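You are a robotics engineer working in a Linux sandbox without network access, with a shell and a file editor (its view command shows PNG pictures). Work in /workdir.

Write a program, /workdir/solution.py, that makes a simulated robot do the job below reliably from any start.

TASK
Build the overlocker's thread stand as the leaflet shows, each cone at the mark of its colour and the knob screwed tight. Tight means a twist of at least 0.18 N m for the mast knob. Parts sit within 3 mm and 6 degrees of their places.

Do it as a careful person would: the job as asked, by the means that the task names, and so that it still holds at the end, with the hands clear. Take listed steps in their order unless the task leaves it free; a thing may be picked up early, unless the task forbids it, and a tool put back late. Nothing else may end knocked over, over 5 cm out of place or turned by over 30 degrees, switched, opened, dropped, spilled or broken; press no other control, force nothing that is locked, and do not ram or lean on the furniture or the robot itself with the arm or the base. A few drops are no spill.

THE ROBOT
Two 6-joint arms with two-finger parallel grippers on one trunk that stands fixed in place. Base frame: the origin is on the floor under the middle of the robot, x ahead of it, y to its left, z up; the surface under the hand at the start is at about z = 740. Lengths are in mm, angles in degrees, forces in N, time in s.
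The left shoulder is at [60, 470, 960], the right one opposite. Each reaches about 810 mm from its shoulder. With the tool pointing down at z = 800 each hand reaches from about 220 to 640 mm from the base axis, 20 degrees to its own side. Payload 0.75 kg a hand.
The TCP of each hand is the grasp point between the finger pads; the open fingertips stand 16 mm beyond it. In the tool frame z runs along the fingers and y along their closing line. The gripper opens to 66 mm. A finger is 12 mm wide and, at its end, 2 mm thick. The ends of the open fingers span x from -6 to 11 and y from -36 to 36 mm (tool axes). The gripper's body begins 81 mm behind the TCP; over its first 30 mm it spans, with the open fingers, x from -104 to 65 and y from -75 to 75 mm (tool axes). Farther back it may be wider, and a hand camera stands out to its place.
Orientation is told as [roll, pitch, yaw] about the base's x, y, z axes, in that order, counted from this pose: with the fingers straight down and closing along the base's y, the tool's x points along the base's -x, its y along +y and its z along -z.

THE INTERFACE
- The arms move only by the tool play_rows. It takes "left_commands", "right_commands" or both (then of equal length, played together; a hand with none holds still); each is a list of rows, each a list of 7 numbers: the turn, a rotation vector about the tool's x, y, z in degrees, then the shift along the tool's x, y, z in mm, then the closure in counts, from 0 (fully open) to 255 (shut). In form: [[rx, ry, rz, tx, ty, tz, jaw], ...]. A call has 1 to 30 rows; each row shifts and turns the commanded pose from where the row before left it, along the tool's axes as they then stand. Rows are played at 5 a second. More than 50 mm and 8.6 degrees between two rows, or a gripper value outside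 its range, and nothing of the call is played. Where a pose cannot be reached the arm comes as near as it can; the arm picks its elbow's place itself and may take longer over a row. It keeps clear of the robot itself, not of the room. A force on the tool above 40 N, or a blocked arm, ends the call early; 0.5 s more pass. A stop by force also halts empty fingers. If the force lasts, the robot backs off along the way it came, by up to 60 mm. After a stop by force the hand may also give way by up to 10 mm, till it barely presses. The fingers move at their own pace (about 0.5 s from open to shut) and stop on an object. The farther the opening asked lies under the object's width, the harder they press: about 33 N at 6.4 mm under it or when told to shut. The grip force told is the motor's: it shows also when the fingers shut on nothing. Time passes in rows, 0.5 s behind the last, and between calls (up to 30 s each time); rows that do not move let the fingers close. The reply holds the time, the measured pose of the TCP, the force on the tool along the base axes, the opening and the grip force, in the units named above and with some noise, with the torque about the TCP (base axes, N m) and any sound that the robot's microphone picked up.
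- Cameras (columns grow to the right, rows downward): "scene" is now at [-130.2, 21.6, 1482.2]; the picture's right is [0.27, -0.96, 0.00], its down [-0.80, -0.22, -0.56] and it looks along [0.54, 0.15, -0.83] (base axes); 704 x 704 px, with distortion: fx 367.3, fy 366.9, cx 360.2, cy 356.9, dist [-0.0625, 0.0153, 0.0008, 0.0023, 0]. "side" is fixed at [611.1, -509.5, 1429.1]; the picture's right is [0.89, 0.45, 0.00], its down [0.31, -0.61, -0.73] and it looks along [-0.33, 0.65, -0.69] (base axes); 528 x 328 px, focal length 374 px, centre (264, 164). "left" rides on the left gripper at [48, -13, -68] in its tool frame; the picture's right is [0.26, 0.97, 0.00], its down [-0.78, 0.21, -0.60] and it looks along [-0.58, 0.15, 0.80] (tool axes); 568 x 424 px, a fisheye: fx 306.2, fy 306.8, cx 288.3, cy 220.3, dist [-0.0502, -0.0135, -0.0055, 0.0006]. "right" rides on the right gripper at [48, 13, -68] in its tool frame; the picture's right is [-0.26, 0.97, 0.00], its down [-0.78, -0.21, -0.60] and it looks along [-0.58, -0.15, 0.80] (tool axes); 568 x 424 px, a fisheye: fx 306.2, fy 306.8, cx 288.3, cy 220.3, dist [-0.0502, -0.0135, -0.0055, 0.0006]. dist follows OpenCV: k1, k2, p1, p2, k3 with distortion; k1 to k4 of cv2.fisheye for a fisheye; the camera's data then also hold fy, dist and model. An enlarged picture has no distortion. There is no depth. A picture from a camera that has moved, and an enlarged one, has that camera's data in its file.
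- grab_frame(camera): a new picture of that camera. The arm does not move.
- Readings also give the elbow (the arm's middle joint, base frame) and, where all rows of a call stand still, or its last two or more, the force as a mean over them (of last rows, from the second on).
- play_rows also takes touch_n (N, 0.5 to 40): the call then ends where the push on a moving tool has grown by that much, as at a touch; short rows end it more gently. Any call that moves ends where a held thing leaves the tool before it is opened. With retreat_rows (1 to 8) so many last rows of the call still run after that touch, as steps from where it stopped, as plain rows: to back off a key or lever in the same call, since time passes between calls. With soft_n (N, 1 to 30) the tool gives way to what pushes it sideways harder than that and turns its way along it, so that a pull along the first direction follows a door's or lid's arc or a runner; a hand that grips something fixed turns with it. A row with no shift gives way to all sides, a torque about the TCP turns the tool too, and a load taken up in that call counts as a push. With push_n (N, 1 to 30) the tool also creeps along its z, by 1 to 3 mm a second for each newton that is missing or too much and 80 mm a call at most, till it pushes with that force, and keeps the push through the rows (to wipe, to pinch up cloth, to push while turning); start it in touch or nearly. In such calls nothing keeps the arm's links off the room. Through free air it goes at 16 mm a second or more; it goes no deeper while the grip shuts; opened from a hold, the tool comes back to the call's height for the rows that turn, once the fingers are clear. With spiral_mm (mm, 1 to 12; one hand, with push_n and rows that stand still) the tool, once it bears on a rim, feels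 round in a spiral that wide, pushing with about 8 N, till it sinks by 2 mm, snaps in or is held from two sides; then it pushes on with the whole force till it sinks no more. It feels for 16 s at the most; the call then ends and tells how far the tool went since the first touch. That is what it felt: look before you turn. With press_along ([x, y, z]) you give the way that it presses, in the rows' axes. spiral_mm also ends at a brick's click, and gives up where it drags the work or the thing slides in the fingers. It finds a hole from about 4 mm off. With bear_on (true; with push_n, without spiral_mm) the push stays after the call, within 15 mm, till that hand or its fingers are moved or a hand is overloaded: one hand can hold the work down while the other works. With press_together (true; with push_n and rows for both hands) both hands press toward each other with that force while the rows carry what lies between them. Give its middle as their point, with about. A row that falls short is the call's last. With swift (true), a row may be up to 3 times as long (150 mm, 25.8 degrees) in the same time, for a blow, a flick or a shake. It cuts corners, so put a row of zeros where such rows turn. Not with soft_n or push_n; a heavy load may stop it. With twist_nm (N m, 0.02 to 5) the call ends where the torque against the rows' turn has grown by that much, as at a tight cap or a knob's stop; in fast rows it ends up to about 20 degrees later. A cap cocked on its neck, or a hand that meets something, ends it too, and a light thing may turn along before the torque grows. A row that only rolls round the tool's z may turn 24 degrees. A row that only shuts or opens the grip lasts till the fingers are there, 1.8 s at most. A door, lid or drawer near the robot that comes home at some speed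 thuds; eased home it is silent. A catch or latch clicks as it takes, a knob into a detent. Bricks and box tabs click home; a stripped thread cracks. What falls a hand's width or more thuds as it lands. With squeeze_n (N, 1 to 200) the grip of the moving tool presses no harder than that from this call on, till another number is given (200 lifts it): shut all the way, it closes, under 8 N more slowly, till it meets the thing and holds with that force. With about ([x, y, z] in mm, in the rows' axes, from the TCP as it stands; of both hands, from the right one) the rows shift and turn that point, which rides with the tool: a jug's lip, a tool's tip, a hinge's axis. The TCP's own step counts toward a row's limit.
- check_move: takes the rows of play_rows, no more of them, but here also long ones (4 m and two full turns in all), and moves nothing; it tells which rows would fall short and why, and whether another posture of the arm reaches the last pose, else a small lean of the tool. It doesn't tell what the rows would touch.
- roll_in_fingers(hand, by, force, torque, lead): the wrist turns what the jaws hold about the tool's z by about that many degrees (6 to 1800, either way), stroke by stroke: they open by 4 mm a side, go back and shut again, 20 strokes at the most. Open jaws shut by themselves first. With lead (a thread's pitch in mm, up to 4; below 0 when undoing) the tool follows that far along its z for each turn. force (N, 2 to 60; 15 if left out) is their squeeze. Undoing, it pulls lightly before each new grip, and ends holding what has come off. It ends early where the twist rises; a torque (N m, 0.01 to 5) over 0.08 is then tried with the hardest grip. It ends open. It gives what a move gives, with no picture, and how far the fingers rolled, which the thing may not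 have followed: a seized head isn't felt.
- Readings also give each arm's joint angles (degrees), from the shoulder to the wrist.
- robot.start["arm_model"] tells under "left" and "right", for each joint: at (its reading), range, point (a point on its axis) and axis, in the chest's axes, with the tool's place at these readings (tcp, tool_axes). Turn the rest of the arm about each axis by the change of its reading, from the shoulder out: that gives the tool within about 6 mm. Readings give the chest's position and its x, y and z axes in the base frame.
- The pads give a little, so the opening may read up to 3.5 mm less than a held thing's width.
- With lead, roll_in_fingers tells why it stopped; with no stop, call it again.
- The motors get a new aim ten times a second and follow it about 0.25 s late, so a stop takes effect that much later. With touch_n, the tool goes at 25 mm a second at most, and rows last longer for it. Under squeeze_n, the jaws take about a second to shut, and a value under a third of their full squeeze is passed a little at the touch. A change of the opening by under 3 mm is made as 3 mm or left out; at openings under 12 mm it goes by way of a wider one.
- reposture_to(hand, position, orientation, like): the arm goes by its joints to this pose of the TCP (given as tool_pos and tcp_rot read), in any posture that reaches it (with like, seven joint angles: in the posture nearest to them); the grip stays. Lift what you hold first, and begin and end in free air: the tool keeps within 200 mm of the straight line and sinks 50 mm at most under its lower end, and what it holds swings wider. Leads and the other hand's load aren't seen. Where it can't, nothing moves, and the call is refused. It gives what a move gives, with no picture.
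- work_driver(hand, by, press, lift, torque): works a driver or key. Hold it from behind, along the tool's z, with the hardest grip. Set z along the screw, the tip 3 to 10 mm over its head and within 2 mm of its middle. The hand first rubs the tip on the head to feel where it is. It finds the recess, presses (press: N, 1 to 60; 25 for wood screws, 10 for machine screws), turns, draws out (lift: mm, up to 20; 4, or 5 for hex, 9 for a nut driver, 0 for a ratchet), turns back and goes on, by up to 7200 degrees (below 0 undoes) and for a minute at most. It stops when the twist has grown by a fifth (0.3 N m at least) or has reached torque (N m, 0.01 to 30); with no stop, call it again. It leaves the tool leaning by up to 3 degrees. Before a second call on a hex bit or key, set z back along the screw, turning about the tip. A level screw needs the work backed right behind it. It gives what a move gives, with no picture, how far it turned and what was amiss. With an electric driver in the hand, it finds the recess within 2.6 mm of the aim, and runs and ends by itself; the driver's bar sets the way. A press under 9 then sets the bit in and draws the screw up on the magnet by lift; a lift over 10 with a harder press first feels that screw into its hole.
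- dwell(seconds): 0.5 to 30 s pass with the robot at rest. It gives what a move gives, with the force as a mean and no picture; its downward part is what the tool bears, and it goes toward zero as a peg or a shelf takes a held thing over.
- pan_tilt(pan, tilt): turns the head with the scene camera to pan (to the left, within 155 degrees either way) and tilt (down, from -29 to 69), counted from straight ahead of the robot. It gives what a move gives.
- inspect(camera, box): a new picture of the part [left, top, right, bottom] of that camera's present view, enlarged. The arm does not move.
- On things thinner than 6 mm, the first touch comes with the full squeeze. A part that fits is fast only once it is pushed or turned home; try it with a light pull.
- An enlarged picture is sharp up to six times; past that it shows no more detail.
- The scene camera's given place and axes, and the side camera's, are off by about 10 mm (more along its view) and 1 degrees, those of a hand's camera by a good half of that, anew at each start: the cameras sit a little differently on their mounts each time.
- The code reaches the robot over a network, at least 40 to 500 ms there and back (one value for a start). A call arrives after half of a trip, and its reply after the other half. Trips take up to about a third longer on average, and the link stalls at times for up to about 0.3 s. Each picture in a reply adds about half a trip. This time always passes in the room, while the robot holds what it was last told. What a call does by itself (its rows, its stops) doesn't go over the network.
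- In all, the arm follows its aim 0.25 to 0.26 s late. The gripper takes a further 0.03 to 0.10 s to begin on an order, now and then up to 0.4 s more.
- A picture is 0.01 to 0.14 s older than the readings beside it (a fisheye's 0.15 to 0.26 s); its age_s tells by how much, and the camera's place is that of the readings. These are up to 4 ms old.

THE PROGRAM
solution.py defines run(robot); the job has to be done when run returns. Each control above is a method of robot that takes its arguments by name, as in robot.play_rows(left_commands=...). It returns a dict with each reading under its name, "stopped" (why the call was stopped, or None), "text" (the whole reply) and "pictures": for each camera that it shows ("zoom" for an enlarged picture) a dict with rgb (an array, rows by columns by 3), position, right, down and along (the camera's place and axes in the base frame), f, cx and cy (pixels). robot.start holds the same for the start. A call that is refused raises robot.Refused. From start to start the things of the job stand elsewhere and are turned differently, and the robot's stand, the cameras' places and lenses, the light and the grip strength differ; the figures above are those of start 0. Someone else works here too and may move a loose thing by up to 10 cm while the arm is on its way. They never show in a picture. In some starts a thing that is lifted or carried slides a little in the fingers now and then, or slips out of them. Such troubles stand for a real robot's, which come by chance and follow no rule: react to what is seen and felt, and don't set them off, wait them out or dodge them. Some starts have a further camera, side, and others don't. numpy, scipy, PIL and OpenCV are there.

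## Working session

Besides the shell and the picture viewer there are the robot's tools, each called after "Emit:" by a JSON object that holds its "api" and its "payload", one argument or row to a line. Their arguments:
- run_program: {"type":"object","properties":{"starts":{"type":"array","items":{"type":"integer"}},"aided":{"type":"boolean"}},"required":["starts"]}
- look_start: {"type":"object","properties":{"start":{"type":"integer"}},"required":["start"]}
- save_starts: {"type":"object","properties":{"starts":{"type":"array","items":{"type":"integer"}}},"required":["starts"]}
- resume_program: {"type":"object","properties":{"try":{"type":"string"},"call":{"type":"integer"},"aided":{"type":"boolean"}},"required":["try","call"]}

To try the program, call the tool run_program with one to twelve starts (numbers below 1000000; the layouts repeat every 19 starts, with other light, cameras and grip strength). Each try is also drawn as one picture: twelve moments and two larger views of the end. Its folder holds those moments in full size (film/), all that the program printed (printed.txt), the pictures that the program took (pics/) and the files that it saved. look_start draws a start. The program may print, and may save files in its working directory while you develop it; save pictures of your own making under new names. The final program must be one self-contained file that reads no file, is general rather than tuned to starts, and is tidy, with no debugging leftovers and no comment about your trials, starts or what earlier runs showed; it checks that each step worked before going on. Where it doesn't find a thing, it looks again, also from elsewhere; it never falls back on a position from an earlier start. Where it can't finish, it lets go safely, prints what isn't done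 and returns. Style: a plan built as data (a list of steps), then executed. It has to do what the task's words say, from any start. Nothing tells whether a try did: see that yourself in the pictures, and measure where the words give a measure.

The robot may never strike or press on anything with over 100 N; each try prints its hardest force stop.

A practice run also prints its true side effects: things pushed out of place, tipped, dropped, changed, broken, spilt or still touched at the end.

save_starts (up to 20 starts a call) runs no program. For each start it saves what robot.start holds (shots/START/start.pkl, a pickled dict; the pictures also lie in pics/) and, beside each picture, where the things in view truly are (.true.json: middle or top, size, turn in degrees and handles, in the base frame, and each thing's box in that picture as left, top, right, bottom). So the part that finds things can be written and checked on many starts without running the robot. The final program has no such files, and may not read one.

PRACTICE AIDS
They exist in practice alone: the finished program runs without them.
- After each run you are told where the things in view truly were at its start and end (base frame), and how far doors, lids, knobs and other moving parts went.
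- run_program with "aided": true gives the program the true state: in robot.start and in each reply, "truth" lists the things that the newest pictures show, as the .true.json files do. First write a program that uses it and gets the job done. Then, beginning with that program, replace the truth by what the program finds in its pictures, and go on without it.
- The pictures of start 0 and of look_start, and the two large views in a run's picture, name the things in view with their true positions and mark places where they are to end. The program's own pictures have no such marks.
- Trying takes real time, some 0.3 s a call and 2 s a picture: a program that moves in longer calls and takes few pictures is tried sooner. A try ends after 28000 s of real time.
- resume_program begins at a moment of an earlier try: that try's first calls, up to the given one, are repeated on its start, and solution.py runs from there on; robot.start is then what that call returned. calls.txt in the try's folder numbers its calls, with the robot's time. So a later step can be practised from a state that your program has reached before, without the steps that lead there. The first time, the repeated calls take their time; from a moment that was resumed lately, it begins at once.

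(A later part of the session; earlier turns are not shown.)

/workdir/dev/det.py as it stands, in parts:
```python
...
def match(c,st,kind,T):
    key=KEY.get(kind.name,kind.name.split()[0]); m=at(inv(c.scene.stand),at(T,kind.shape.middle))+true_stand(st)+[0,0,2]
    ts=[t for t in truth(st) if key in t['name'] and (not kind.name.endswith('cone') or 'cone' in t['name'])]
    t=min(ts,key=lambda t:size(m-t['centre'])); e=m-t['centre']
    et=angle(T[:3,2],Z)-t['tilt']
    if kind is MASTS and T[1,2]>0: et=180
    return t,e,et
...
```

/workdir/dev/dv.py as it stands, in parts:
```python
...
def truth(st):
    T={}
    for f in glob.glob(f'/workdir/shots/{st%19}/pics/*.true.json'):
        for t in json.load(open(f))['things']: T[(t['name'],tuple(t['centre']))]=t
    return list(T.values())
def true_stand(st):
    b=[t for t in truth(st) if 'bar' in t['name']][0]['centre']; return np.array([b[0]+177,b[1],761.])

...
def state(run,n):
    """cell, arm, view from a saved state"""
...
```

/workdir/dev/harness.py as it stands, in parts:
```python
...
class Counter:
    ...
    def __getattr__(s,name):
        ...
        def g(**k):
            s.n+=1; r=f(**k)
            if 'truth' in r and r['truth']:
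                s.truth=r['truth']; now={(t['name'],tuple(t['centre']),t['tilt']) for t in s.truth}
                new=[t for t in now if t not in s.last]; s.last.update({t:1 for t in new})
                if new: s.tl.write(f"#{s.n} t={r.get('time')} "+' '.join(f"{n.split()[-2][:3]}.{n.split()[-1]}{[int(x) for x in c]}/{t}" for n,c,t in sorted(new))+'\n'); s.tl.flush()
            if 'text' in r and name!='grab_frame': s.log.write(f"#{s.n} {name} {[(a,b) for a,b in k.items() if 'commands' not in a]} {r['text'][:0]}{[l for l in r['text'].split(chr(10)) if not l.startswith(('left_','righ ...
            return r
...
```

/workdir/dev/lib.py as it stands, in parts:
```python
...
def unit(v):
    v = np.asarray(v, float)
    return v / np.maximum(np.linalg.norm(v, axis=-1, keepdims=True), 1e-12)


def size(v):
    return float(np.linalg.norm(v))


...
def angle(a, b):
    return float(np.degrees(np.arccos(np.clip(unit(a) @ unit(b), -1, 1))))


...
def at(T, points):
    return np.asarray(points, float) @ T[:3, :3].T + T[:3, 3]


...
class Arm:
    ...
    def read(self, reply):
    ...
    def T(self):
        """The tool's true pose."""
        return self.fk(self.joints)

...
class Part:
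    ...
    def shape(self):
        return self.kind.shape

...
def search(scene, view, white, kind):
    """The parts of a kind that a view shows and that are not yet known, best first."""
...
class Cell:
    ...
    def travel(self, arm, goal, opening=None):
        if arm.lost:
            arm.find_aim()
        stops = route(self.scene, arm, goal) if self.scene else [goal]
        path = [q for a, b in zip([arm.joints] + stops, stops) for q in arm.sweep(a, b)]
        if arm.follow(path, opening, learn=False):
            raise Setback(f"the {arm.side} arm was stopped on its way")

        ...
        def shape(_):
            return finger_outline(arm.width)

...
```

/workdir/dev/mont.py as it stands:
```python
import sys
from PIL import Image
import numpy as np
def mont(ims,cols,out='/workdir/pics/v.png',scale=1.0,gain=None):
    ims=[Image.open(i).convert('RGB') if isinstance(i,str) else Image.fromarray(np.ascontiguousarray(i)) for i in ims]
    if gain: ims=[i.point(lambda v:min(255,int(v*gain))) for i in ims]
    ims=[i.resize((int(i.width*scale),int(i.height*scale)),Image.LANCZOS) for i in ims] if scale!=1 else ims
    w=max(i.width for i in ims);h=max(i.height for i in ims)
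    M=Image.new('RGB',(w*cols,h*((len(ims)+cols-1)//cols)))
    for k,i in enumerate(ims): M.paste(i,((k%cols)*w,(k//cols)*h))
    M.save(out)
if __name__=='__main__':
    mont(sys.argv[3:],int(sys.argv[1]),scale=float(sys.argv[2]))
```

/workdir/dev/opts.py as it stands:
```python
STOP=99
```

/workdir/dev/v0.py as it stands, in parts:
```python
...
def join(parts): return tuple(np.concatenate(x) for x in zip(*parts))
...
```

```bash
cd /workdir/dev; sed -i "s/t\['tilt'\])/t.get('tilt',0))/" harness.py; cat > rep.py <<'E'
"""short report of runs: python3 rep.py 016"""
import sys,glob,re
from collections import Counter
for d in sorted(glob.glob(f'/workdir/runs/*_start*')):
    if d.split('/')[-1][:3] not in sys.argv[1:] and d.split('/')[-1] not in sys.argv[1:]: continue
    L=open(d+'/notes.txt').read().split('\n'); step=-1; seen={}
    ts=[int(l.split()[0]) for l in L if ' STEP ' in l]; print('==',d.split('/')[-1],*[b-a for a,b in zip(ts,ts[1:])],[l for l in L if ' cpu ' in l])
    for l in L:
        if ' STEP ' in l: step=l.split()[2]
        if re.search(r'PRINT|LOST|GAVE|Traceback|Error|TEXT|confirm False|picked False|STOP (?!.*torque grew)',l):
            t,m=l.split(' ',1) if l[0].isdigit() else ('',l)
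            if 'LOST' in m: m=' '.join(re.findall(r'\w+:LOST',m))
            if 'STOP' in m: m='STOP '+m.split(': ',1)[-1][:28]
            if 'TEXT' in m: m='BODY' if "robot's body" in m else m[:70]
            if 'picked' in m: m=m.split(' w ')[0]
            if 'was stopped' in m and 'way' not in m: continue
            seen.setdefault((step,m.replace('PRINT ','')[:80]),[]).append(t)
    print('   '+' | '.join(f"s{s} t{t[0]}{'x%d'%len(t) if len(t)>1 else ''} {m}" for (s,m),t in seen.items()))
E
cd ../runs; awk '$1>=205 && $1<=240' 016_start124/notes.txt | cut -c1-170; awk '$1>=215 && $1<=245' 016_start114/notes.txt | cut -c1-170
```

```text
205     slide 30 by 1 err [-0.8  0.1 -0.9] q [ 0  0  1 -1 -1  0] F [-1 -2 -8]
206     slide 30 by 1 err [-0.7 -0.6  0.1] q [ 0  1  0  1  3 -3] F [-1  0 -6]
208     slide 3 by 11 err [ 0.  -1.1  0.5] q [1 0 0 3 1 1] F [-10   3   7]
208 measure 33 foam pad w 50.00 moved [-1.1  6.1  2.3 -8.2 -0.4  0.1] scores ['0.65/17', '0.53/17', '0.45/38', '0.90/41'] stand 0.87/233 [ 0.4 -0.4 -0.9] at [ -1.5 117.1 
210     slide 8 by 12 err [ 0.7 -2.   0.2] q [ 3  2 -4  0  1  0] F [-10   1   5]
210 measure 34 foam pad w 49.10 moved [-0.2  1.9  0.5  1.3  0.  -3.9] scores ['0.57/40', '1.00/38'] stand 0.81/247 [-0.2 -0.4  0.2] at [  0.8 124.   82.4]
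212     slide 6 by 6 err [ 0.1 -1.8  0.1] q [ 2  2 -2  2  2  3] F [-11   0   6]
213     slide 6 by 4 err [-0.3 -1.8  1.8] q [ 2 -1 -1  1  3  3] F [ 4 -1  4]
214     slide 30 by 3 err [-1.  -1.   0.3] q [ 1  1 -1 -2  3  4] F [ 3 -1  4]
215     slide 30 by 1 err [ 0.3  1.3 -1.1] q [-2  2  0  0  1 -2] F [10 -2 -7]
216     slide 30 by 2 err [ 0.1  1.3 -1.1] q [-2  1  0 -1  0 -1] F [ 2  1 -7]
218     slide 3 by 10 err [ 2.9 -0.8  5.6] q [ 0 -6 -3  1  1 -7] F [-12   4  12]
218 measure 35 foam pad w 49.10 moved [-0.1 -0.2  0.3 -1.8 -0.1 -1.8] scores ['0.95/38', '0.95/39'] stand 0.83/249 [ 0.3  0.2 -0.3] at [  3.6 123.   70.4]
219     slide 8 by 12 err [-1.3  0.6 -4.3] q [ 0  6  0 -1  0 -1] F [  7  -1 -10]
220 measure 36 foam pad w 49.10 moved [-0.  -0.1  0.   0.1 -0.  -0.2] scores ['1.00/38', '1.00/39'] stand 0.85/249 [0.1 0.  0. ] at [ -1.6 123.5  78. ]
221     slide 6 by 2 err [-0.2  1.5 -1.2] q [-2  2  1  1  1 -5] F [-7  2  6]
222     slide 6 by 2 err [-0.1  0.9 -0.3] q [-1  0  0 -1  1  1] F [-10   3   7]
223     slide 30 by 1 err [-0.2 -0.7 -1. ] q [ 1  2  0  3  0 -3] F [-8  3  4]
226     slide 3 by 10 err [ 2.5 -1.7  5.6] q [  2  -7  -3   1   0 -11] F [-11   2  12]
226 measure 37 foam pad w 46.60 moved [-1.1  5.9  5.5 -0.2  0.2 -2.9] scores ['0.30/37', '0.79/53'] stand 0.85/245 [ 0.1  0.3 -0.1] at [  1.7 122.6  69.5]
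227     slide 8 by 12 err [ 0.7 -2.9  3.9] q [  4  -5  -2   0  -1 -11] F [-11   0  10]
228 measure 38 foam pad w 46.60 moved [ 0.1  0.3 -0.7 -0.3  0.1  0.4] scores ['0.81/53', '0.83/53'] stand 0.80/224 [-0.2  0.1  0.1] at [  0.5 118.3  86.4]
230     slide 6 by 11 err [ 0.7 -4.5  7.4] q [  6 -10  -2   1   1 -14] F [-13   1  13]
231     slide 6 by 11 err [ 1.3 -3.8  9.7] q [  5 -12  -2   2   3 -21] F [-10  -1  22]
232     slide 30 by 11 err [ 1.1 -3.4  9.6] q [  4 -13  -1   0   3 -31] F [-6 -1 26]
233     slide 30 by 10 err [ 0.9 -3.4  9. ] q [  4 -12  -1   1   3 -37] F [-10   0  32]
234     slide 30 by 10 err [ 1.7 -3.4  8.8] q [  4 -10  -2   3   3 -40] F [-9 -1 36]
236 STOP left stopped in row 5 (left hand): the force on the tool passed its limit at 40 N (the readings are from after the stop); the commanded pose is now the measured 
236     slide 3 by 20 err [ 6.2 -4.2 18.3] q [  4 -23  -4   6   4 -63] F [-1  0  1]
236 !! carry the left arm was stopped
236 PRINT foam pad: the left arm was stopped
238     slide 12 by 6 err [-2.5  1.2 -7.5] q [ 0  6  1 -8 -7  2] F [ 9 -2 -1]
238 PRINT foam pad: there is no place to put the foam pad down
240     slide 12 by 10 err [ -3.9   1.8 -10.4] q [  0   9   1 -10  -8  12] F [10 -3 -6]
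240 PRINT foam pad: there is no place to put the foam pad down
215     slide 6 by 4 err [-1.8 -0.4 -1.2] q [ 1 -2  6  3 -5 -4] F [-11   2   1]
216     slide 6 by 3 err [-1.7  0.3 -0.6] q [ 0 -1  4  1 -1 -2] F [-11   3   2]
217     slide 30 by 2 err [ 0.6 -0.1 -0.4] q [ 0  1 -1  1  0 -1] F [-10   2   1]
219     slide 3 by 11 err [0.4 0.3 1.1] q [-2 -3  3  3 -4 -1] F [3 0 7]
219 measure 34 foam pad w 47.60 moved [ 1.   7.3  0.3 -1.  -0.2 -3.7] scores ['0.55/55', '0.94/54'] stand 0.80/210 [-0.5 -0.1 -0.5] at [ -0.3 123.2  67. ]
221     slide 8 by 15 err [-3.6 -0.4 -1.8] q [ 0  1  4  4  3 -1] F [ 5 -2 -6]
222 measure 35 foam pad w 44.50 moved [ 0.6  0.   0.1  0.4 -0.  -0.4] scores ['0.94/53', '0.91/53'] stand 0.79/140 [-0.9 -0.2 -0.4] at [ -3.9 122.4  80.8]
223     slide 6 by 6 err [-0.5  0.3 -0.7] q [ 0  1  0  0  1 -1] F [-9  3  3]
224     slide 6 by 2 err [-1.  -0.5 -0.5] q [ 0 -1  3  5 -2 -2] F [3 0 5]
226     slide 30 by 1 err [ 0.2  0.1 -0.8] q [ 0  1  0  0 -1  3] F [-11   2   1]
227     slide 3 by 10 err [-0.4  0.   0.4] q [-2  0 -1  3  4  0] F [1 0 6]
227 measure 36 foam pad w 44.50 moved [ 0.2  0.3  0.   0.4  0.2 -1.1] scores ['0.83/54', '0.85/53'] stand 0.81/162 [-0.5 -0.1 -0.3] at [ -0.2 124.   63.6]
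230     slide 12 by 56 err [0.3 0.7 1.3] q [-3 -1  0  4  4 -3] F [-1  3  9]
231     slide 4 by 11 err [ 1.4  0.3 10.2] q [ -3 -15   0  -4  12   2] F [-11  10  30]
232 STOP left stopped in row 1 (left hand): the force on the tool passed its limit at 40 N (the readings are from after the stop); the commanded pose is now the measured 
234     slide 8 by 20 err [ 1.8  2.4 -1.6] q [-1  2 -2 -6 -4  0] F [  0  -1 -10]
236 sight 37 foam pad 0.94/64 [-0.1  0.2 -0.   0.2 -0.3 -0.5]
236 confirm True foam pad
236 STEP 1 call 132
236 PLAN foam pad 48.00 left from [  56. -236.  -10.] tilt 20 None
244 observe 38 left target [ 0.2 -0.2  0.  -1.4  0.8  1.9]
```

```bash
cd /workdir/runs; awk '$1>=180 && $1<=204' 016_start124/notes.txt | cut -c1-220 | grep -v "slide 30"; grep -E "t=(20|21|22|23)[0-9]\." 016_start124/truth.txt | cut -c1-90 | tail -22; grep -E "t=(21|22|23)[0-9]\." 016_start114/truth.txt | cut -c1-90 | tail -12;  cd ../dev; python3 -c "
from PIL import Image; import numpy as np
L=lambda r,fs:np.hstack([np.array(Image.open(f'/workdir/runs/{r}/ov/{f:03d}_held.jpg')) for f in fs])
Image.fromarray(np.vstack([L('016_start124',(32,33,38)),L('016_start114',(33,34,36))])).save('/workdir/pics/v.png')"
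```

```text
181     slide 5 by 10 err [ 1.   1.3 -0.9] q [-1  1 -1 -3  3  3] F [-15  24   6]
183 picked True foam pad w 52.30 grip 3.70
184     slide 12 by 35 err [ -1.3   3.4 -14.5] q [ 0 12  0 -2  0 -1] F [-2  3 -7]
190 measure 30 foam pad w 48.30 moved [ 0.   0.1  0.1  1.3 -0.1 -1.6] scores ['0.85/55', '0.82/55'] stand 0.86/92 [-0.2  0.5  0. ] at [ -0.3 121.1  88.4]
191     slide 6 by 11 err [ 0.1 -0.3  1.7] q [-3  0 -1  8  5 -7] F [-1  2  5]
192     slide 6 by 5 err [ 0.5 -0.2  0.9] q [-3  0  0  8  2 -9] F [3 0 5]
196     slide 3 by 11 err [ 0.5 -1.   1.9] q [ -1  -2   1  10  -1 -10] F [0 2 8]
196 measure 31 foam pad w 47.50 moved [ 2.  28.4 -1.7  2.6  0.3 -3.8] scores ['0.18/55', '0.26/53', '0.25/60', '0.40/62', '0.19/58', '0.73/45', '0.23/57', '1.00/16'] stand 0.85/226 [-0.1 -0.1 -0.2] at [  0.5 125.6  66.1]
199     slide 8 by 15 err [-0.9 -1.8  0.4] q [ 2  2 -2 -1  4  2] F [ 2 -2  6]
200 measure 32 foam pad w 52.10 moved [-0.1 -0.3  0.1 -0.4 -0.1  0.5] scores ['1.00/17', '1.00/39'] stand 0.87/227 [-0.4 -0.3 -0.3] at [ -2.  119.4  84. ]
201     slide 6 by 8 err [-2.9 -0.7  1.6] q [ 1 -3  3  0  4 -2] F [-6  0  4]
202     slide 6 by 5 err [-2.6 -0.9 -0.2] q [ 1  1  3  2  4 -3] F [-11   1   6]
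#120 t=211.7 foa.pad[408, 224, 845]/0
#121 t=212.8 foa.pad[408, 225, 843]/0
#122 t=213.8 foa.pad[407, 225, 841]/1
#123 t=214.8 foa.pad[408, 228, 840]/0
#125 t=217.5 foa.pad[411, 226, 838]/2 ove.cone[480, 333, 802]/1
#127 t=219.1 foa.pad[406, 226, 845]/1
#130 t=221.3 foa.pad[406, 226, 844]/1
#131 t=222.3 foa.pad[406, 226, 841]/1
#132 t=223.4 foa.pad[406, 224, 840]/0
#133 t=225.7 foa.pad[409, 223, 837]/10
#135 t=227.4 foa.pad[408, 220, 854]/2 ove.cone[482, 332, 803]/3
#136 t=228.3 foa.pad[408, 220, 855]/2 ove.cone[482, 331, 803]/3
#138 t=229.9 foa.pad[408, 221, 853]/3 ove.cone[481, 333, 802]/1
#139 t=231.1 foa.pad[408, 221, 852]/4 ove.cone[481, 334, 802]/1
#140 t=232.2 foa.pad[407, 222, 851]/5
#141 t=233.2 ove.cone[482, 334, 802]/1
#142 t=234.2 foa.pad[408, 222, 851]/5
#143 t=235.7 foa.pad[413, 221, 849]/9 ove.cone[485, 333, 803]/4
#144 t=236.7 foa.pad[412, 222, 847]/10
#145 t=237.7 foa.pad[410, 223, 845]/10 ove.cone[484, 333, 803]/3
#146 t=238.8 foa.pad[409, 224, 843]/11
#147 t=239.8 foa.pad[405, 225, 842]/9 ove.cone[482, 334, 802]/2
#113 t=215.0 foa.pad[404, 326, 842]/2
#114 t=216.1 foa.pad[405, 327, 839]/2
#115 t=217.1 foa.pad[407, 326, 839]/2
#116 t=218.8 foa.pad[407, 327, 834]/7
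#118 t=220.9 foa.pad[403, 327, 847]/2
#119 t=221.8 foa.pad[403, 326, 847]/2
#121 t=223.4 foa.pad[406, 328, 843]/1
#123 t=225.5 foa.pad[407, 328, 839]/1
#124 t=227.1 foa.pad[406, 328, 829]/1
#126 t=229.8 foa.pad[406, 328, 777]/1
#127 t=231.3 foa.pad[407, 327, 776]/1
#128 t=232.2 foa.pad[406, 328, 767]/0
```

View /workdir/pics/v.png

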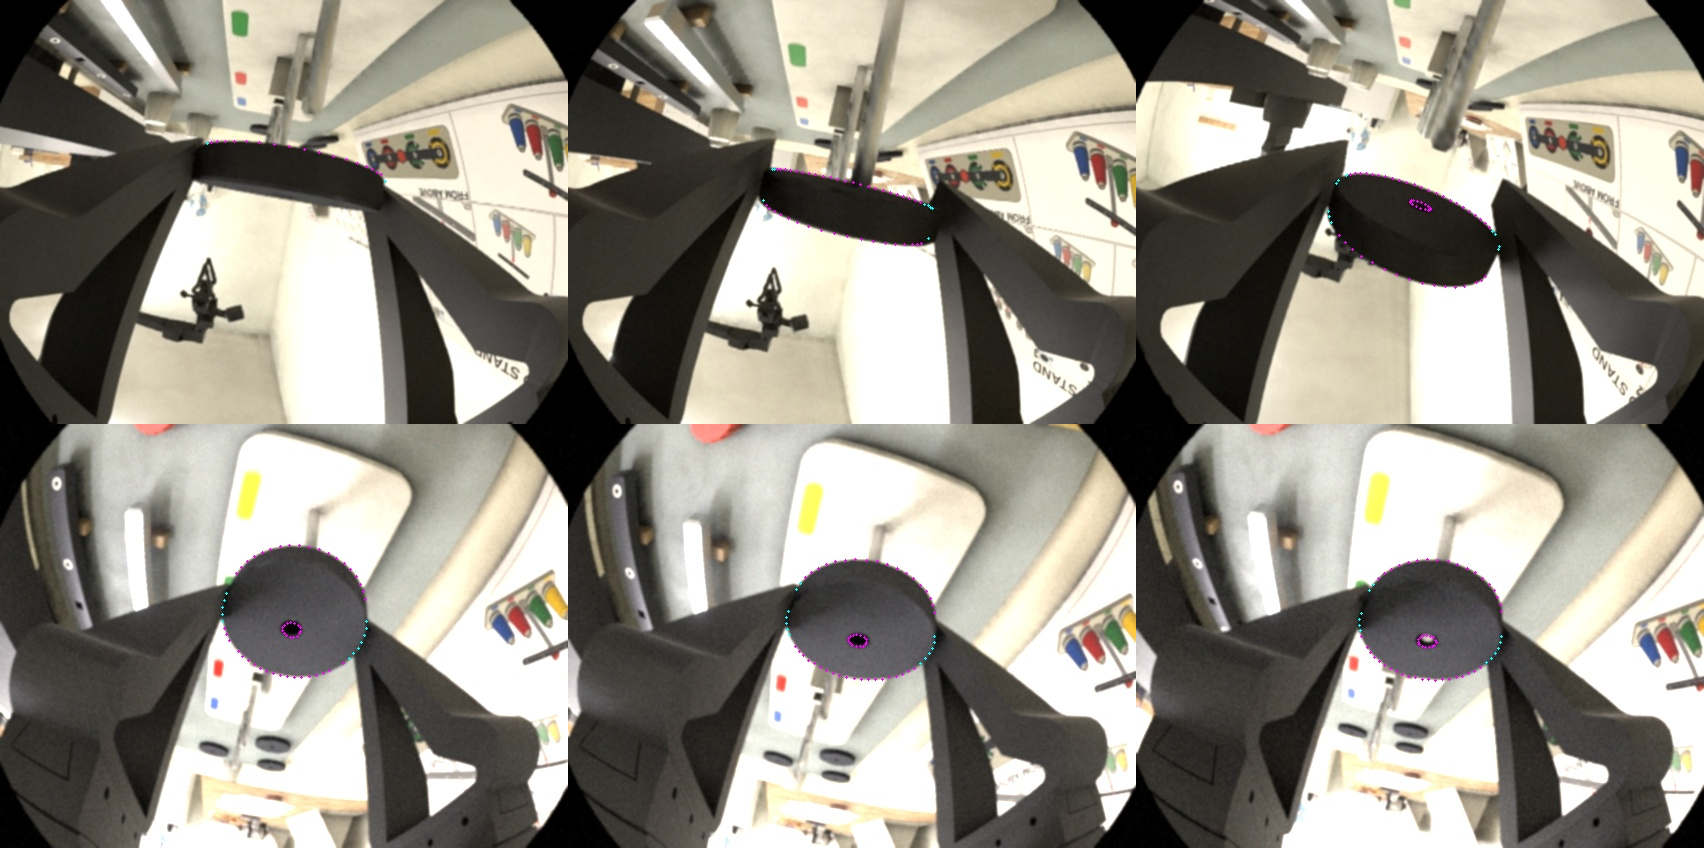

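```bash
cd /workdir/runs; ls 016_start114/pics | head -5; ls 016_start114/pics | wc -l; cd ../dev; cat > mstat.py <<'E'
"""errors of in-hand measurements against the truth log"""
from dv import *
import re,sys
def truthlog(run):
    out=[]
    for l in open(f'/workdir/runs/{run}/truth.txt'):
        t=float(l.split()[1][2:])
        for m in re.finditer(r'(\w+\.\w+)\[(-?\d+), (-?\d+), (-?\d+)\]/(\d+)',l): out.append((t,m[1],np.array(m.groups()[1:4],float),int(m[5])))
    return out
def cases(runs,kind):
    for run in runs:
        TL=truthlog(run); st=true_stand(int(run.split('start')[1])); st[2]=763; first=True
        for l in open(f'/workdir/runs/{run}/notes.txt'):
            if 'picked' in l: first=True
            m=re.match(r'(\d+) measure (\d+) (.*?) w ',l)
            if m and kind in m[3]:
                c,a,v=state(run,int(m[2])); p=a.load; T=a.T@p.held; mid=at(T,p.shape.middle)-c.scene.stand[:3,3]+st
                cand=[x for x in TL if x[1].endswith(kind) and x[0]<=int(m[1])+0.5 and size(x[2]-mid)<9]
                if cand and cand[-1][0]>int(m[1])-2: yield run,int(m[2]),first,c,a,v,cand[-1][2]-st+c.scene.stand[:3,3],cand[-1][3]
                first=False
if __name__=='__main__':
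    runs=[d.split('/')[-1] for d in sorted(glob.glob('/workdir/runs/016*'))]
    for kind in sys.argv[1:]:
        R=[]
        for run,n,first,c,a,v,true,tilt in cases(runs,kind):
            p=a.load; mid=at(a.T@p.held,p.shape.middle); d=unit(mid-v.eye); side=unit(np.cross(d,Z)); up=np.cross(side,d); e=mid-true
            R.append((first,e@d,e@side,e@up,size(e[:2]),angle(d,-Z),a.width))
        R=np.array(R)
        for f in (1,0): print(kind,'first' if f else 'later',(R[:,0]==f).sum(),'depth,side,up,lateral,angle,w: mean',R[R[:,0]==f,1:].mean(0),'sd',R[R[:,0]==f,1:].std(0))
        if kind=='pad': print(R[np.argsort(R[:,-1])][:,[0,1,4,5,6]].T.round(1))
E
python3 mstat.py pad insert cone mast bar
```

```text
000_left.json
000_left.png
000_right.json
000_right.png
000_scene.json
222Traceback (most recent call last):
  File "/workdir/dev/mstat.py", line 25, in <module>
    for run,n,first,c,a,v,true,tilt in cases(runs,kind):
                                       ~~~~~^^^^^^^^^^^
  File "/workdir/dev/mstat.py", line 12, in cases
    TL=truthlog(run); st=true_stand(int(run.split('start')[1])); st[2]=763; first=True
  File "/workdir/dev/mstat.py", line 7, in truthlog
    t=float(l.split()[1][2:])
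ValueError: could not convert string to float: 'None'
```

```bash
cd /workdir; ls; wc -l src/*.py dev/*.py; cat dev/opts.py; nproc
```

```text
dev
pics
runs
shots
solution.py
src
start0
   115 src/a_geom.py
   236 src/b_vision.py
   180 src/c_shapes.py
   201 src/d_arm.py
    96 src/e_calib.py
   106 src/f_scene.py
   218 src/g_parts.py
   216 src/h_cell.py
   277 src/i_handling.py
   244 src/j_job.py
    75 dev/ba.py
    12 dev/bagn.py
     5 dev/build.py
    33 dev/det.py
    78 dev/devlog.py
     4 dev/devrun.py
    38 dev/dv.py
    28 dev/explore1.py
    46 dev/explore2.py
    67 dev/explore3.py
    97 dev/explore4.py
    28 dev/explore5.py
    21 dev/explore6.py
    39 dev/fake.py
    44 dev/fing.py
    11 dev/fr.py
    34 dev/geo.py
    53 dev/harness.py
    42 dev/kin0.py
  1889 dev/lib.py
    13 dev/mont.py
    30 dev/mstat.py
     1 dev/opts.py
    18 dev/rep.py
    11 dev/t1.py
     7 dev/t10.py
     9 dev/t11.py
     9 dev/t12.py
    19 dev/t13.py
    22 dev/t14.py
    15 dev/t2.py
    16 dev/t3.py
     7 dev/t4.py
     4 dev/t5.py
     9 dev/t6.py
    30 dev/t7.py
     9 dev/t8.py
    12 dev/t9.py
    81 dev/v0.py
  4855 total
STOP=99
2
```

```bash
cd /workdir; cat src/a_geom.py src/c_shapes.py src/d_arm.py
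```

```text
"""Builds the overlocker's thread stand: pads, inserts, cones, mast, guide bar, knob.

Lengths are in mm, angles in degrees, poses are 4 x 4 matrices. The arms and cameras are
first calibrated on the stand itself; every part is then measured by fitting its outline
to the edges in the pictures, on the table, in the hand and in its place.
"""
from collections import defaultdict
from contextlib import suppress
from dataclasses import dataclass
from functools import cached_property
from itertools import product

import cv2
import numpy as np

X, Y, Z = np.eye(3)


# ---------------------------------------------------------------- geometry

def unit(v):
    v = np.asarray(v, float)
    return v / np.maximum(np.linalg.norm(v, axis=-1, keepdims=True), 1e-12)


def size(v):
    return float(np.linalg.norm(v))


def rot(v):
    """The rotation matrix of a rotation vector."""
    return cv2.Rodrigues(np.radians(np.asarray(v, float)))[0]


def rotvec(R):
    v = np.array([R[2, 1] - R[1, 2], R[0, 2] - R[2, 0], R[1, 0] - R[0, 1]]) / 2
    turn = np.arctan2(size(v), (R[0, 0] + R[1, 1] + R[2, 2] - 1) / 2)
    if turn > 3:
        return np.degrees(cv2.Rodrigues(np.ascontiguousarray(R))[0].ravel())
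    return np.degrees(turn) * unit(v)


def angle(a, b):
    return float(np.degrees(np.arccos(np.clip(unit(a) @ unit(b), -1, 1))))


def swing(a, b):
    """The least rotation that takes the direction a to b."""
    return rot(unit(np.cross(a, b) + 1e-9 * X) * angle(a, b))


def wrap(a, period=360):
    return (a + period / 2) % period - period / 2


def heading(v):
    return float(np.degrees(np.arctan2(v[1], v[0])))


def level(direction):
    """The level unit vector with this heading."""
    return rot(direction * Z)[:, 0]


def pose(R=np.eye(3), p=(0, 0, 0)):
    T = np.eye(4)
    T[:3, :3], T[:3, 3] = R, p
    return T


def shift(p):
    return pose(p=p)


def inv(T):
    return pose(T[:3, :3].T, -T[:3, :3].T @ T[:3, 3])


def at(T, points):
    return np.asarray(points, float) @ T[:3, :3].T + T[:3, 3]


def nudge(x):
    """The pose of six numbers: a rotation vector and a shift."""
    return pose(rot(x[:3]), x[3:])


def gap(A, B):
    """The six numbers that take the pose A to B, in A's axes."""
    D = inv(A) @ B
    return np.r_[rotvec(D[:3, :3]), D[:3, 3]]


def between(A, B, share):
    return A @ nudge(gap(A, B) * share)


def turned(T, R, centre):
    """The pose T turned by R about a point."""
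    return pose(R, centre - R @ centre) @ T


def jacobian(function, x, step=0.01):
    value = function(x)
    return value, np.array([function(x + step * e) - value for e in np.eye(len(x))]).T / step


def grid(*axes):
    return np.array(list(product(*axes)), float)


def span(reach, step):
    return np.arange(-reach, reach + step / 2, step)


# ---------------------------------------------------------------- shapes

def box_distance(beyond):
    return np.linalg.norm(np.maximum(beyond, 0), axis=-1) + np.minimum(beyond.max(-1), 0)


class Lathe:
    """A round part. Its profile runs from foot to top as (height, radius, contrast of the face above)."""

    def __init__(self, foot, profile, bores):
        self.levels = np.array([row[:2] for row in profile], float)
        self.paints = [foot] + [row[2] for row in profile]
        self.bores = bores
        self.height, self.radius = self.levels.max(0)
        rise, growth = np.diff(self.levels, axis=0).T
        self.slopes = np.vstack([[0, -1], unit(np.c_[rise, -growth]), [0, 1]])
        heights = np.linspace(0, self.height, int(self.height / 9) + 2)
        self.hull = np.vstack([r * ring(24) + z * Z for z, r in self.levels])
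        self.skin = np.vstack([self.radius_at(z) * ring(24) + z * Z for z in heights])
        self.middle, self.half = self.height / 2 * Z, np.array([self.radius, self.radius, self.height / 2])

    def radius_at(self, z):
        return np.interp(z, *self.levels.T)

    def distance(self, points):
        r, z = np.hypot(points[..., 0], points[..., 1]), points[..., 2]
        return box_distance(np.stack([r - self.radius_at(z), np.abs(z - self.height / 2) - self.height / 2], -1))

    def outline(self, eye):
        pieces = []
        for k, (z, r) in enumerate(self.levels):
            rows = arc(z * Z, r, int(r * 1.5) + 12)
            sight = unit(eye - rows[:, :3])
            radial = np.cross(rows[:, 3:6], Z)
            below, above = [((a * radial + b * Z) * sight).sum(1) for a, b in self.slopes[k:k + 2]]
            rows[:, 6:] = np.outer(above > 0, self.paints[k + 1]) - np.outer(below > 0, self.paints[k])
            crease = (above > 0) & (below > 0)
            keep = (np.maximum(above, below) > 0.03) & (~crease | rows[:, 6:].any(1))
            pieces.append(rows[keep])
        for lower, upper, paint in zip(self.levels, self.levels[1:], self.paints[1:]):
            if upper[0] - lower[0] > 10:
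                pieces.append(flanks(eye, np.zeros(3), lower, upper, int((upper[0] - lower[0]) / 4), paint))
        for z, facing, (radius, contrast) in zip((0, self.height), (-1, 1), self.bores):
            if radius and facing * unit(eye - z * Z)[2] > 0.2:
                pieces.append(arc(z * Z, radius, int(radius) + 12, facing * contrast))
        return np.vstack(pieces)


class Prism:
    """A thing made of boxes (centre, half sizes), with the outline of its details."""

    def __init__(self, boxes, paint=ANY, details=None):
        self.boxes, self.paint, self.details = np.array(boxes, float), paint, details
        corners = np.vstack([centre + half * grid(*[(-1, 1)] * 3) for centre, half in self.boxes])
        self.middle, self.half = (corners.max(0) + corners.min(0)) / 2, np.ptp(corners, axis=0) / 2
        self.height = corners[:, 2].max()

    @cached_property
    def skin(self):
        return np.vstack([centre + grid(*[np.linspace(-h, h, int(h / 4) + 2) for h in half])
                          for centre, half in self.boxes])

    @property
    def hull(self):
        return self.skin

    def distance(self, points):
        return np.min([box_distance(np.abs(points - centre) - half) for centre, half in self.boxes], axis=0)

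    def outline(self, eye):
        return np.vstack([box_outline(eye, *self.boxes[0], self.paint), self.details(eye)])


def box_outline(eye, centre, half, paint=ANY):
    """A box's silhouette, and its creases too where no contrast is expected."""
    pieces = [np.zeros((0, 9))]
    faces = [sign * axis for axis in np.eye(3) for sign in (1, -1)]
    facing = [unit(eye - centre - half * face) @ face for face in faces]
    for (a, seen), (b, other) in product(zip(faces, facing), repeat=2):
        if a @ b == 0 and seen > 0 and (other < 0 or 0.15 < other < seen and not paint.any()):
            middle, reach = centre + half * (a + b), half * np.cross(a, b)
            pieces.append(line(middle - reach, middle + reach, int(size(reach) / 5) + 4, paint, 1.5 / (size(reach) + 5)))
    return np.vstack(pieces)


# The stand's frame lies in the middle of its base's top, with the colour marks towards -x.
STAND_HEIGHT = 763.0
SPINDLES = (123.0, 48.0, -48.0, -123.0)
SPINDLE_TOP, SOCKET_TOP, BOARD_TOP, TABLE_TOP = 70.0, 30.0, -14.0, -23.0
MARKS = grid((-37,), SPINDLES, (0.8,))
BOARD_CENTRE, BOARD_HALF = np.array([-65.0, 0.0, BOARD_TOP]), np.array([160.0, 390.0])
HUES = {"yellow": 48, "green": 122, "red": 0, "blue": 222}
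TINTS = {"yellow": np.array([0.5, 0.3, -0.8]), "green": np.array([-0.45, 0.8, -0.35]),
         "red": np.array([0.8, -0.4, -0.4]), "blue": np.array([-0.6, -0.2, 0.8])}

GROUND = Prism([(BOARD_CENTRE - 20 * Z, (*BOARD_HALF, 20)), ((0, 0, TABLE_TOP - 200), (900, 1500, 200)),
                ((0, 0, -7), (47, 162, 7))])
POSTS = Prism([((0, 0, SOCKET_TOP / 2), (11.5, 11.5, SOCKET_TOP / 2))]
              + [((0, y, SPINDLE_TOP / 2), (3, 3, SPINDLE_TOP / 2)) for y in SPINDLES])
RESTS = Prism([((x, y, BOARD_TOP + 5), (16, 6, 5)) for x in (-105, -177) for y in (-70, 70)])
WALL = Prism([((0, 835, 400), (900, 200, 500))])
LEAFLET, LEAFLET_POSE = Prism([((40, 0, 160), (40, 235, 160))]), pose(rot(18 * Y), (115, 0, TABLE_TOP))
PLATFORM = Prism([((-20, 0, 822), (199, 640, 15))])


def stand_outline(eye, colours, bare=SPINDLES):
    """The marks, the socket, the bare spindles and the far edges of the base and the board."""
    pieces = [rectangle(SOCKET_TOP * Z, (6.4, 6.4), (5, 5), DARK),
              rectangle(SOCKET_TOP * Z, (11.35, 11.35), (4, 4), BRIGHT)]
    pieces += [rectangle(mark, (4.85, 16), (0, 6), TINTS[colour] + DARK, 4.85, 3)
               for mark, colour in zip(MARKS, colours)]
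    for y in bare:
        pieces += [flanks(eye, y * Y, (15, 2.95), (SPINDLE_TOP - 3, 2.95), 5),
                   arc(y * Y + (SPINDLE_TOP - 1) * Z, 2.7, 3, ANY, heading(eye - y * Y) + 120, 120)]
    for rim in (rectangle(-0.6 * Z, (46.8, 161.7), (8, 30), BRIGHT, 14.2, 3),
                rectangle(BOARD_CENTRE, BOARD_HALF, (12, 24), np.array([-0.7, -0.3, 0]))):
        inward = np.cross(Z, rim[:, 3:6])
        pieces.append(rim[(unit(eye - rim[:, :3]) * inward).sum(1) > -0.03])
    return np.vstack(pieces)


def cone_shape(tint):
    return Lathe(ANY, [(0, 26.3, ANY), (10, 26.3, tint), (15.5, 28.5, tint), (90, 20, tint), (96, 13.7, ANY),
                       (105, 12.1, BRIGHT)], [(24, ANY), (9.7, DARK)])


def mast_details(eye):
    tenon = box_outline(eye, 195 * Z, np.array([4, 4, 5.0]))
    return np.vstack([*[tenon[np.abs(tenon[:, 5]) > 0.5]] * 2, flanks(eye, np.zeros(3), (202, 2.6), (212, 2.6), 8)])


def bar_details(eye):
    if eye[2] < 12:
        return np.zeros((0, 9))
    eyelets = [arc(y * Y + 12.3 * Z, r, 10, contrast) for y in SPINDLES for r, contrast in ((5.3, BRIGHT), (2.5, DARK))]
    return np.vstack(eyelets)


PAD = Lathe(ANY, [(0, 26, ANY), (1, 27, ANY), (8, 27, ANY), (9, 26, ANY)], [(3.4, DARK)] * 2)
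INSERT = Lathe(ANY, [(0, 21.5, ANY), (38.5, 17.5, ANY), (40, 16.55, BRIGHT)], [(3.55, DARK)] * 2)
KNOB = Lathe(TINTS["red"], [(z, r, TINTS["red"]) for z, r in ((0, 9), (6, 14.6), (18, 14.6), (20, 12.7))],
             [(3, DARK), (0, ANY)])
MAST = Prism([((0, 0, 96), (6, 6, 94)), ((0, 0, 201.5), (4, 4, 11.5))], ANY, mast_details)
BAR = Prism([((0, 0, 6), (10, 135, 6))], DARK, bar_details)

# The gripper, in the tool's frame. A finger's sections are (z, least x, most x, inner y, outer y).
OPEN = 66.0
FINGER = np.array([(16, -1.5, 8.5, 0, 2), (0, -7.5, 12.5, 1.3, 8), (-20, -15.5, 17.5, 3.3, 17.5),
                   (-40, -23.5, 26, 5.5, 25.5), (-50, -26, 29, 6, 28), (-73, -19, 21, 7, 28)])
BODY = np.vstack([np.c_[grid((-7, 9), span(65, 13), (-86,)), np.full(22, 15)],
                  [(53, -13, -81, 13), (53, 13, -81, 13), (34, 0, -85, 10), (-30, 0, -97, 14),
                   (-55, 0, -122, 22), (-86, 0, -116, 32), (-5, 0, -120, 32), (0, 0, -160, 42)]])


def finger_points(width, side):
    heights = np.linspace(16, -73, 16)
    sections = np.array([np.interp(-heights, -FINGER[:, 0], column) for column in FINGER[:, 1:].T]).T
    return np.vstack([grid(np.linspace(x0, x1, int((x1 - x0) / 9) + 2), side * (width / 2 + np.array(ys)), (z,))
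                      for z, (x0, x1, *ys) in zip(heights, sections)])


def as_balls(points):
    return np.c_[points, np.zeros(len(points))]


def gripper_balls(width):
    """The gripper as balls (x, y, z, radius)."""
    return np.vstack([as_balls(finger_points(width, side)) for side in (1, -1)] + [BODY])


def finger_outline(width):
    pieces = []
    for side in (1, -1):
        edge = np.array([[14.1, 14.8, -14], [8.5, 0.3, 16], [-1.5, -0.1, 15], [-15.8, 4.0, -24]])
        edge = ((edge + width / 2 * Y) * [1, side, 1])[::side]
        pieces += [line(a, b, count, DARK, margin)
                   for a, b, count, margin in zip(edge, edge[1:], (10, 5, 10), (0.12, 0.25, 0.12))]
    return np.vstack(pieces)


# ---------------------------------------------------------------- the arms

JOINTS = [0, 1, 3, 4, 5, 6]
FRICTION = np.array([0.07, 1.0, 0.4, 0.15, 0.15, 0.1])


class Setback(Exception):
    """Something went wrong that another attempt may put right."""


class Arm:
    """One arm: its kinematics, its calibration, and moves that allow for the joints' friction."""

    def __init__(self, robot, side):
        self.robot, self.side = robot, side
        start, model = robot.start, robot.start["arm_model"][side]
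        points, axes = np.array(model["point"])[JOINTS], np.array(model["axis"])[JOINTS]
        self.limits = np.array(model["range"])[JOINTS]
        self.shoulder = points[1] + start["chest position"]
        self.sense = np.sign(axes[0, 2])
        self.upper, self.fore = size(points[2] - points[1]), size(points[4] - points[2])
        self.hand = size(model["tcp"] - points[4])
        self.crook = angle(points[2] - points[1], Z) - model["at"][1]
        self.offsets = np.zeros(6)
        self.read(start)
        self.told_mount = inv(self.fk(self.q)) @ View(start["pictures"][side]).told
        self.mount = self.told_mount
        self.aim = self.q.copy()
        self.ahead, self.behind = FRICTION.copy(), -FRICTION
        self.opening = OPEN
        self.load = None
        self.lost = False

    def order(self, control, **arguments):
        try:
            self.read(control(**arguments))
        except self.robot.Refused as refusal:
            self.forget_aim()
            raise Setback(f"the {self.side} arm refused a move ({refusal})") from refusal

    def read(self, reply):
        turns = reply[self.side + "_tcp_rot"]
        R = rot(turns[2] * Z) @ rot(turns[1] * Y) @ rot(turns[0] * X) @ rot(180 * Y)
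        self.q = self.ik(pose(R, reply[self.side + "_tool_pos"]), strict=False)
        self.width = reply[self.side + "_gripper_width"]
        self.grip = reply[self.side + "_finger_force"]
        self.force = np.array(reply[self.side + "_force"])
        self.reply = reply

    def skeleton(self, q):
        """The elbow, the wrist and the tool's pose at these joint angles."""
        waist = rot(self.sense * q[0] * Z)
        elbow = self.shoulder + self.upper * (waist @ rot((q[1] + self.crook) * Y))[:, 2]
        forearm = waist @ rot((q[1] + q[2]) * Y)
        wrist = elbow + self.fore * forearm[:, 2]
        R = forearm @ rot(self.sense * q[3] * Z) @ rot(q[4] * Y) @ rot(self.sense * q[5] * Z)
        return elbow, wrist, pose(R, wrist + self.hand * R[:, 2])

    def fk(self, q):
        return self.skeleton(q)[2]

    def ik(self, T, strict=True):
        """The joint angles for a pose, or None where it is not well within reach."""
        wrist = T[:3, 3] - self.hand * T[:3, 2] - self.shoulder
        cosine = (wrist @ wrist - self.upper ** 2 - self.fore ** 2) / (2 * self.upper * self.fore)
        if strict and cosine > 0.975:
            return None
        bend = np.arccos(np.clip(cosine, -1, 1))
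        rise = np.arctan2(self.fore * np.sin(bend), self.upper + self.fore * np.cos(bend))
        pitch = angle(wrist, Z) - np.degrees(rise)
        R = (rot(heading(wrist) * Z) @ rot((pitch + np.degrees(bend)) * Y)).T @ T[:3, :3]
        q = np.array([heading(wrist), pitch - self.crook, np.degrees(bend) + self.crook,
                      heading(R[:, 2]), angle(R[:, 2], Z), heading([-R[2, 0], R[2, 1]])])
        q[[0, 3, 5]] *= self.sense
        margin = np.array([5, 4, 4, 12, 6, 8])
        within = (q > self.limits[:, 0] + margin).all() and (q < self.limits[:, 1] - margin).all()
        return q if not strict or (within and q[4] > 18) else None

    @property
    def joints(self):
        """The true joint angles."""
        return self.q + self.offsets

    @property
    def T(self):
        """The tool's true pose."""
        return self.fk(self.joints)

    @property
    def correction(self):
        """What takes the camera's told pose to its true one."""
        return self.T @ self.mount @ inv(self.fk(self.q) @ self.told_mount)

    def balls(self, q, gripper):
        """The forearm and the gripper, given as balls in the tool's frame, at these joint angles."""
        elbow, wrist, T = self.skeleton(q)
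        return np.vstack([np.c_[np.linspace(wrist, elbow, 7), np.full(7, 42)],
                          np.c_[at(T, gripper[:, :3]), gripper[:, 3]]])

    def play(self, aims, opening=None, **options):
        """Plays one row towards each aim, given in joint angles as the motors read them."""
        self.opening = self.opening if opening is None else opening
        jaw = int(round(255 * (1 - np.clip(self.opening / OPEN, 0, 1))))
        last, rows = self.aim, []
        for aim in aims:
            step = gap(self.fk(last), self.fk(aim))
            most = 23.9 if np.allclose(last[:5], aim[:5]) else 8.2
            pieces = int(max(size(step[:3]) / most, size(step[3:]) / 48)) + 1
            poses = [self.fk(q) for q in np.linspace(last, aim, pieces + 1)]
            rows += [[*map(float, gap(a, b).round(5)), jaw] for a, b in zip(poses, poses[1:])]
            last = aim
        self.aim = np.array(last)
        for first in range(0, len(rows), 30):
            self.order(self.robot.play_rows, **{self.side + "_commands": rows[first:first + 30]}, **options)
            if self.reply["stopped"]:
                self.forget_aim()
                return self.reply["stopped"]
        return None

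    def find_aim(self):
        """In free air, gives the motors a known aim again."""
        position, turns = self.reply[self.side + "_tool_pos"], self.reply[self.side + "_tcp_rot"]
        self.read(self.reply)
        self.aim, self.lost = self.q.copy(), False
        with suppress(Setback):
            self.order(self.robot.reposture_to, hand=self.side, position=position, orientation=turns,
                       like=self.reply[self.side + "_joint angles"])

    def forget_aim(self):
        self.aim, self.lost = self.q.copy(), True

    def lead(self, motion):
        """How far the aim has to run ahead of each joint for it to make this motion."""
        middle, half = (self.ahead + self.behind) / 2, (self.ahead - self.behind) / 2
        return middle + half * np.clip(motion / 0.08, -1, 1)

    def follow(self, path, opening=None, learn=True, **options):
        """Runs through true joint angles, a row for each."""
        path = np.array(path) - self.offsets
        motions = np.diff(np.vstack([self.q, path]), axis=0)
        aims = [q + self.lead(motion) for q, motion in zip(path, motions)]
        stopped = self.play(aims + aims[-1:], opening, **options)
        if learn and not stopped:
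            self.learn_friction(motions[-1], path[-1] - self.q)
        return stopped

    def learn_friction(self, motion, short):
        forward, backward, short = motion > 0.08, motion < -0.08, np.clip(short, -2 * FRICTION, 2 * FRICTION)
        self.ahead = self.ahead + 0.5 * short * forward
        self.behind = self.behind + 0.5 * short * backward
        band = np.clip(self.ahead - self.behind, 1.2 * FRICTION, 3 * FRICTION)
        self.behind = np.where(forward, self.ahead - band, self.behind)
        self.ahead = self.behind + band

    def rest(self, opening=None, rows=1, **options):
        """Takes the strain off the joints, so that they do not creep, and sets the fingers."""
        return self.play([self.q + self.lead(np.zeros(6))] * rows, opening, **options)

    def roll(self, to, step, **options):
        """Turns the last joint alone to an angle, counted clockwise."""
        goal = np.r_[self.aim[:5], to * self.sense]
        return self.play(np.linspace(self.aim, goal, int(size(goal - self.aim) / step) + 2)[1:], **options)

    def straight(self, goal, step=30.0, start=None):
        """Joint angles along the straight way to a pose, or None where it leaves the reach."""
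        path = [self.joints if start is None else start]
        T = self.fk(path[0])
        way = gap(T, goal)
        count = int(max(size(way[3:]) / step, size(way[:3]) / min(6.0, step / 2))) + 1
        for k in range(1, count + 1):
            q = self.ik(between(T, goal, k / count), strict=k == count)
            if q is None or np.abs(q - path[-1]).max() > 30:
                return None
            path.append(q)
        return path[1:]

    def sweep(self, start, end, step=42.0):
        """Joint angles along the straight way between two postures, eased at both ends."""
        poses = [self.fk(q) for q in np.linspace(start, end, 9)]
        ways = np.array([gap(a, b) for a, b in zip(poses, poses[1:])])
        rows = 8 * max(np.linalg.norm(ways[:, 3:], axis=1).max() / step,
                       np.linalg.norm(ways[:, :3], axis=1).max() / 7.2, np.abs(end - start).max() / 100)
        speeds = np.r_[0.5, np.ones(int(rows)), 0.5]
        return [start + (end - start) * share for share in np.cumsum(speeds) / speeds.sum()]

    def slide(self, goal, step=30.0, learn=True):
        """Moves the tool straight to a pose."""
        path = self.straight(goal, step)
        if path is None:
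            raise Setback(f"the {self.side} arm cannot reach its goal")
        return self.follow(path, learn=learn)

    def settle(self, goal, tolerance, tries, point=(0, 0, 0), slack=1.0, learn=True):
        """Corrects the pose until a point that rides with the tool is in place; its height may be slacker."""
        for attempt in range(tries + 1):
            miss = size((at(goal, point) - at(self.T, point)) / (1, 1, slack))
            if miss < tolerance or attempt == tries:
                return miss
            self.slide(goal, learn=learn)
```

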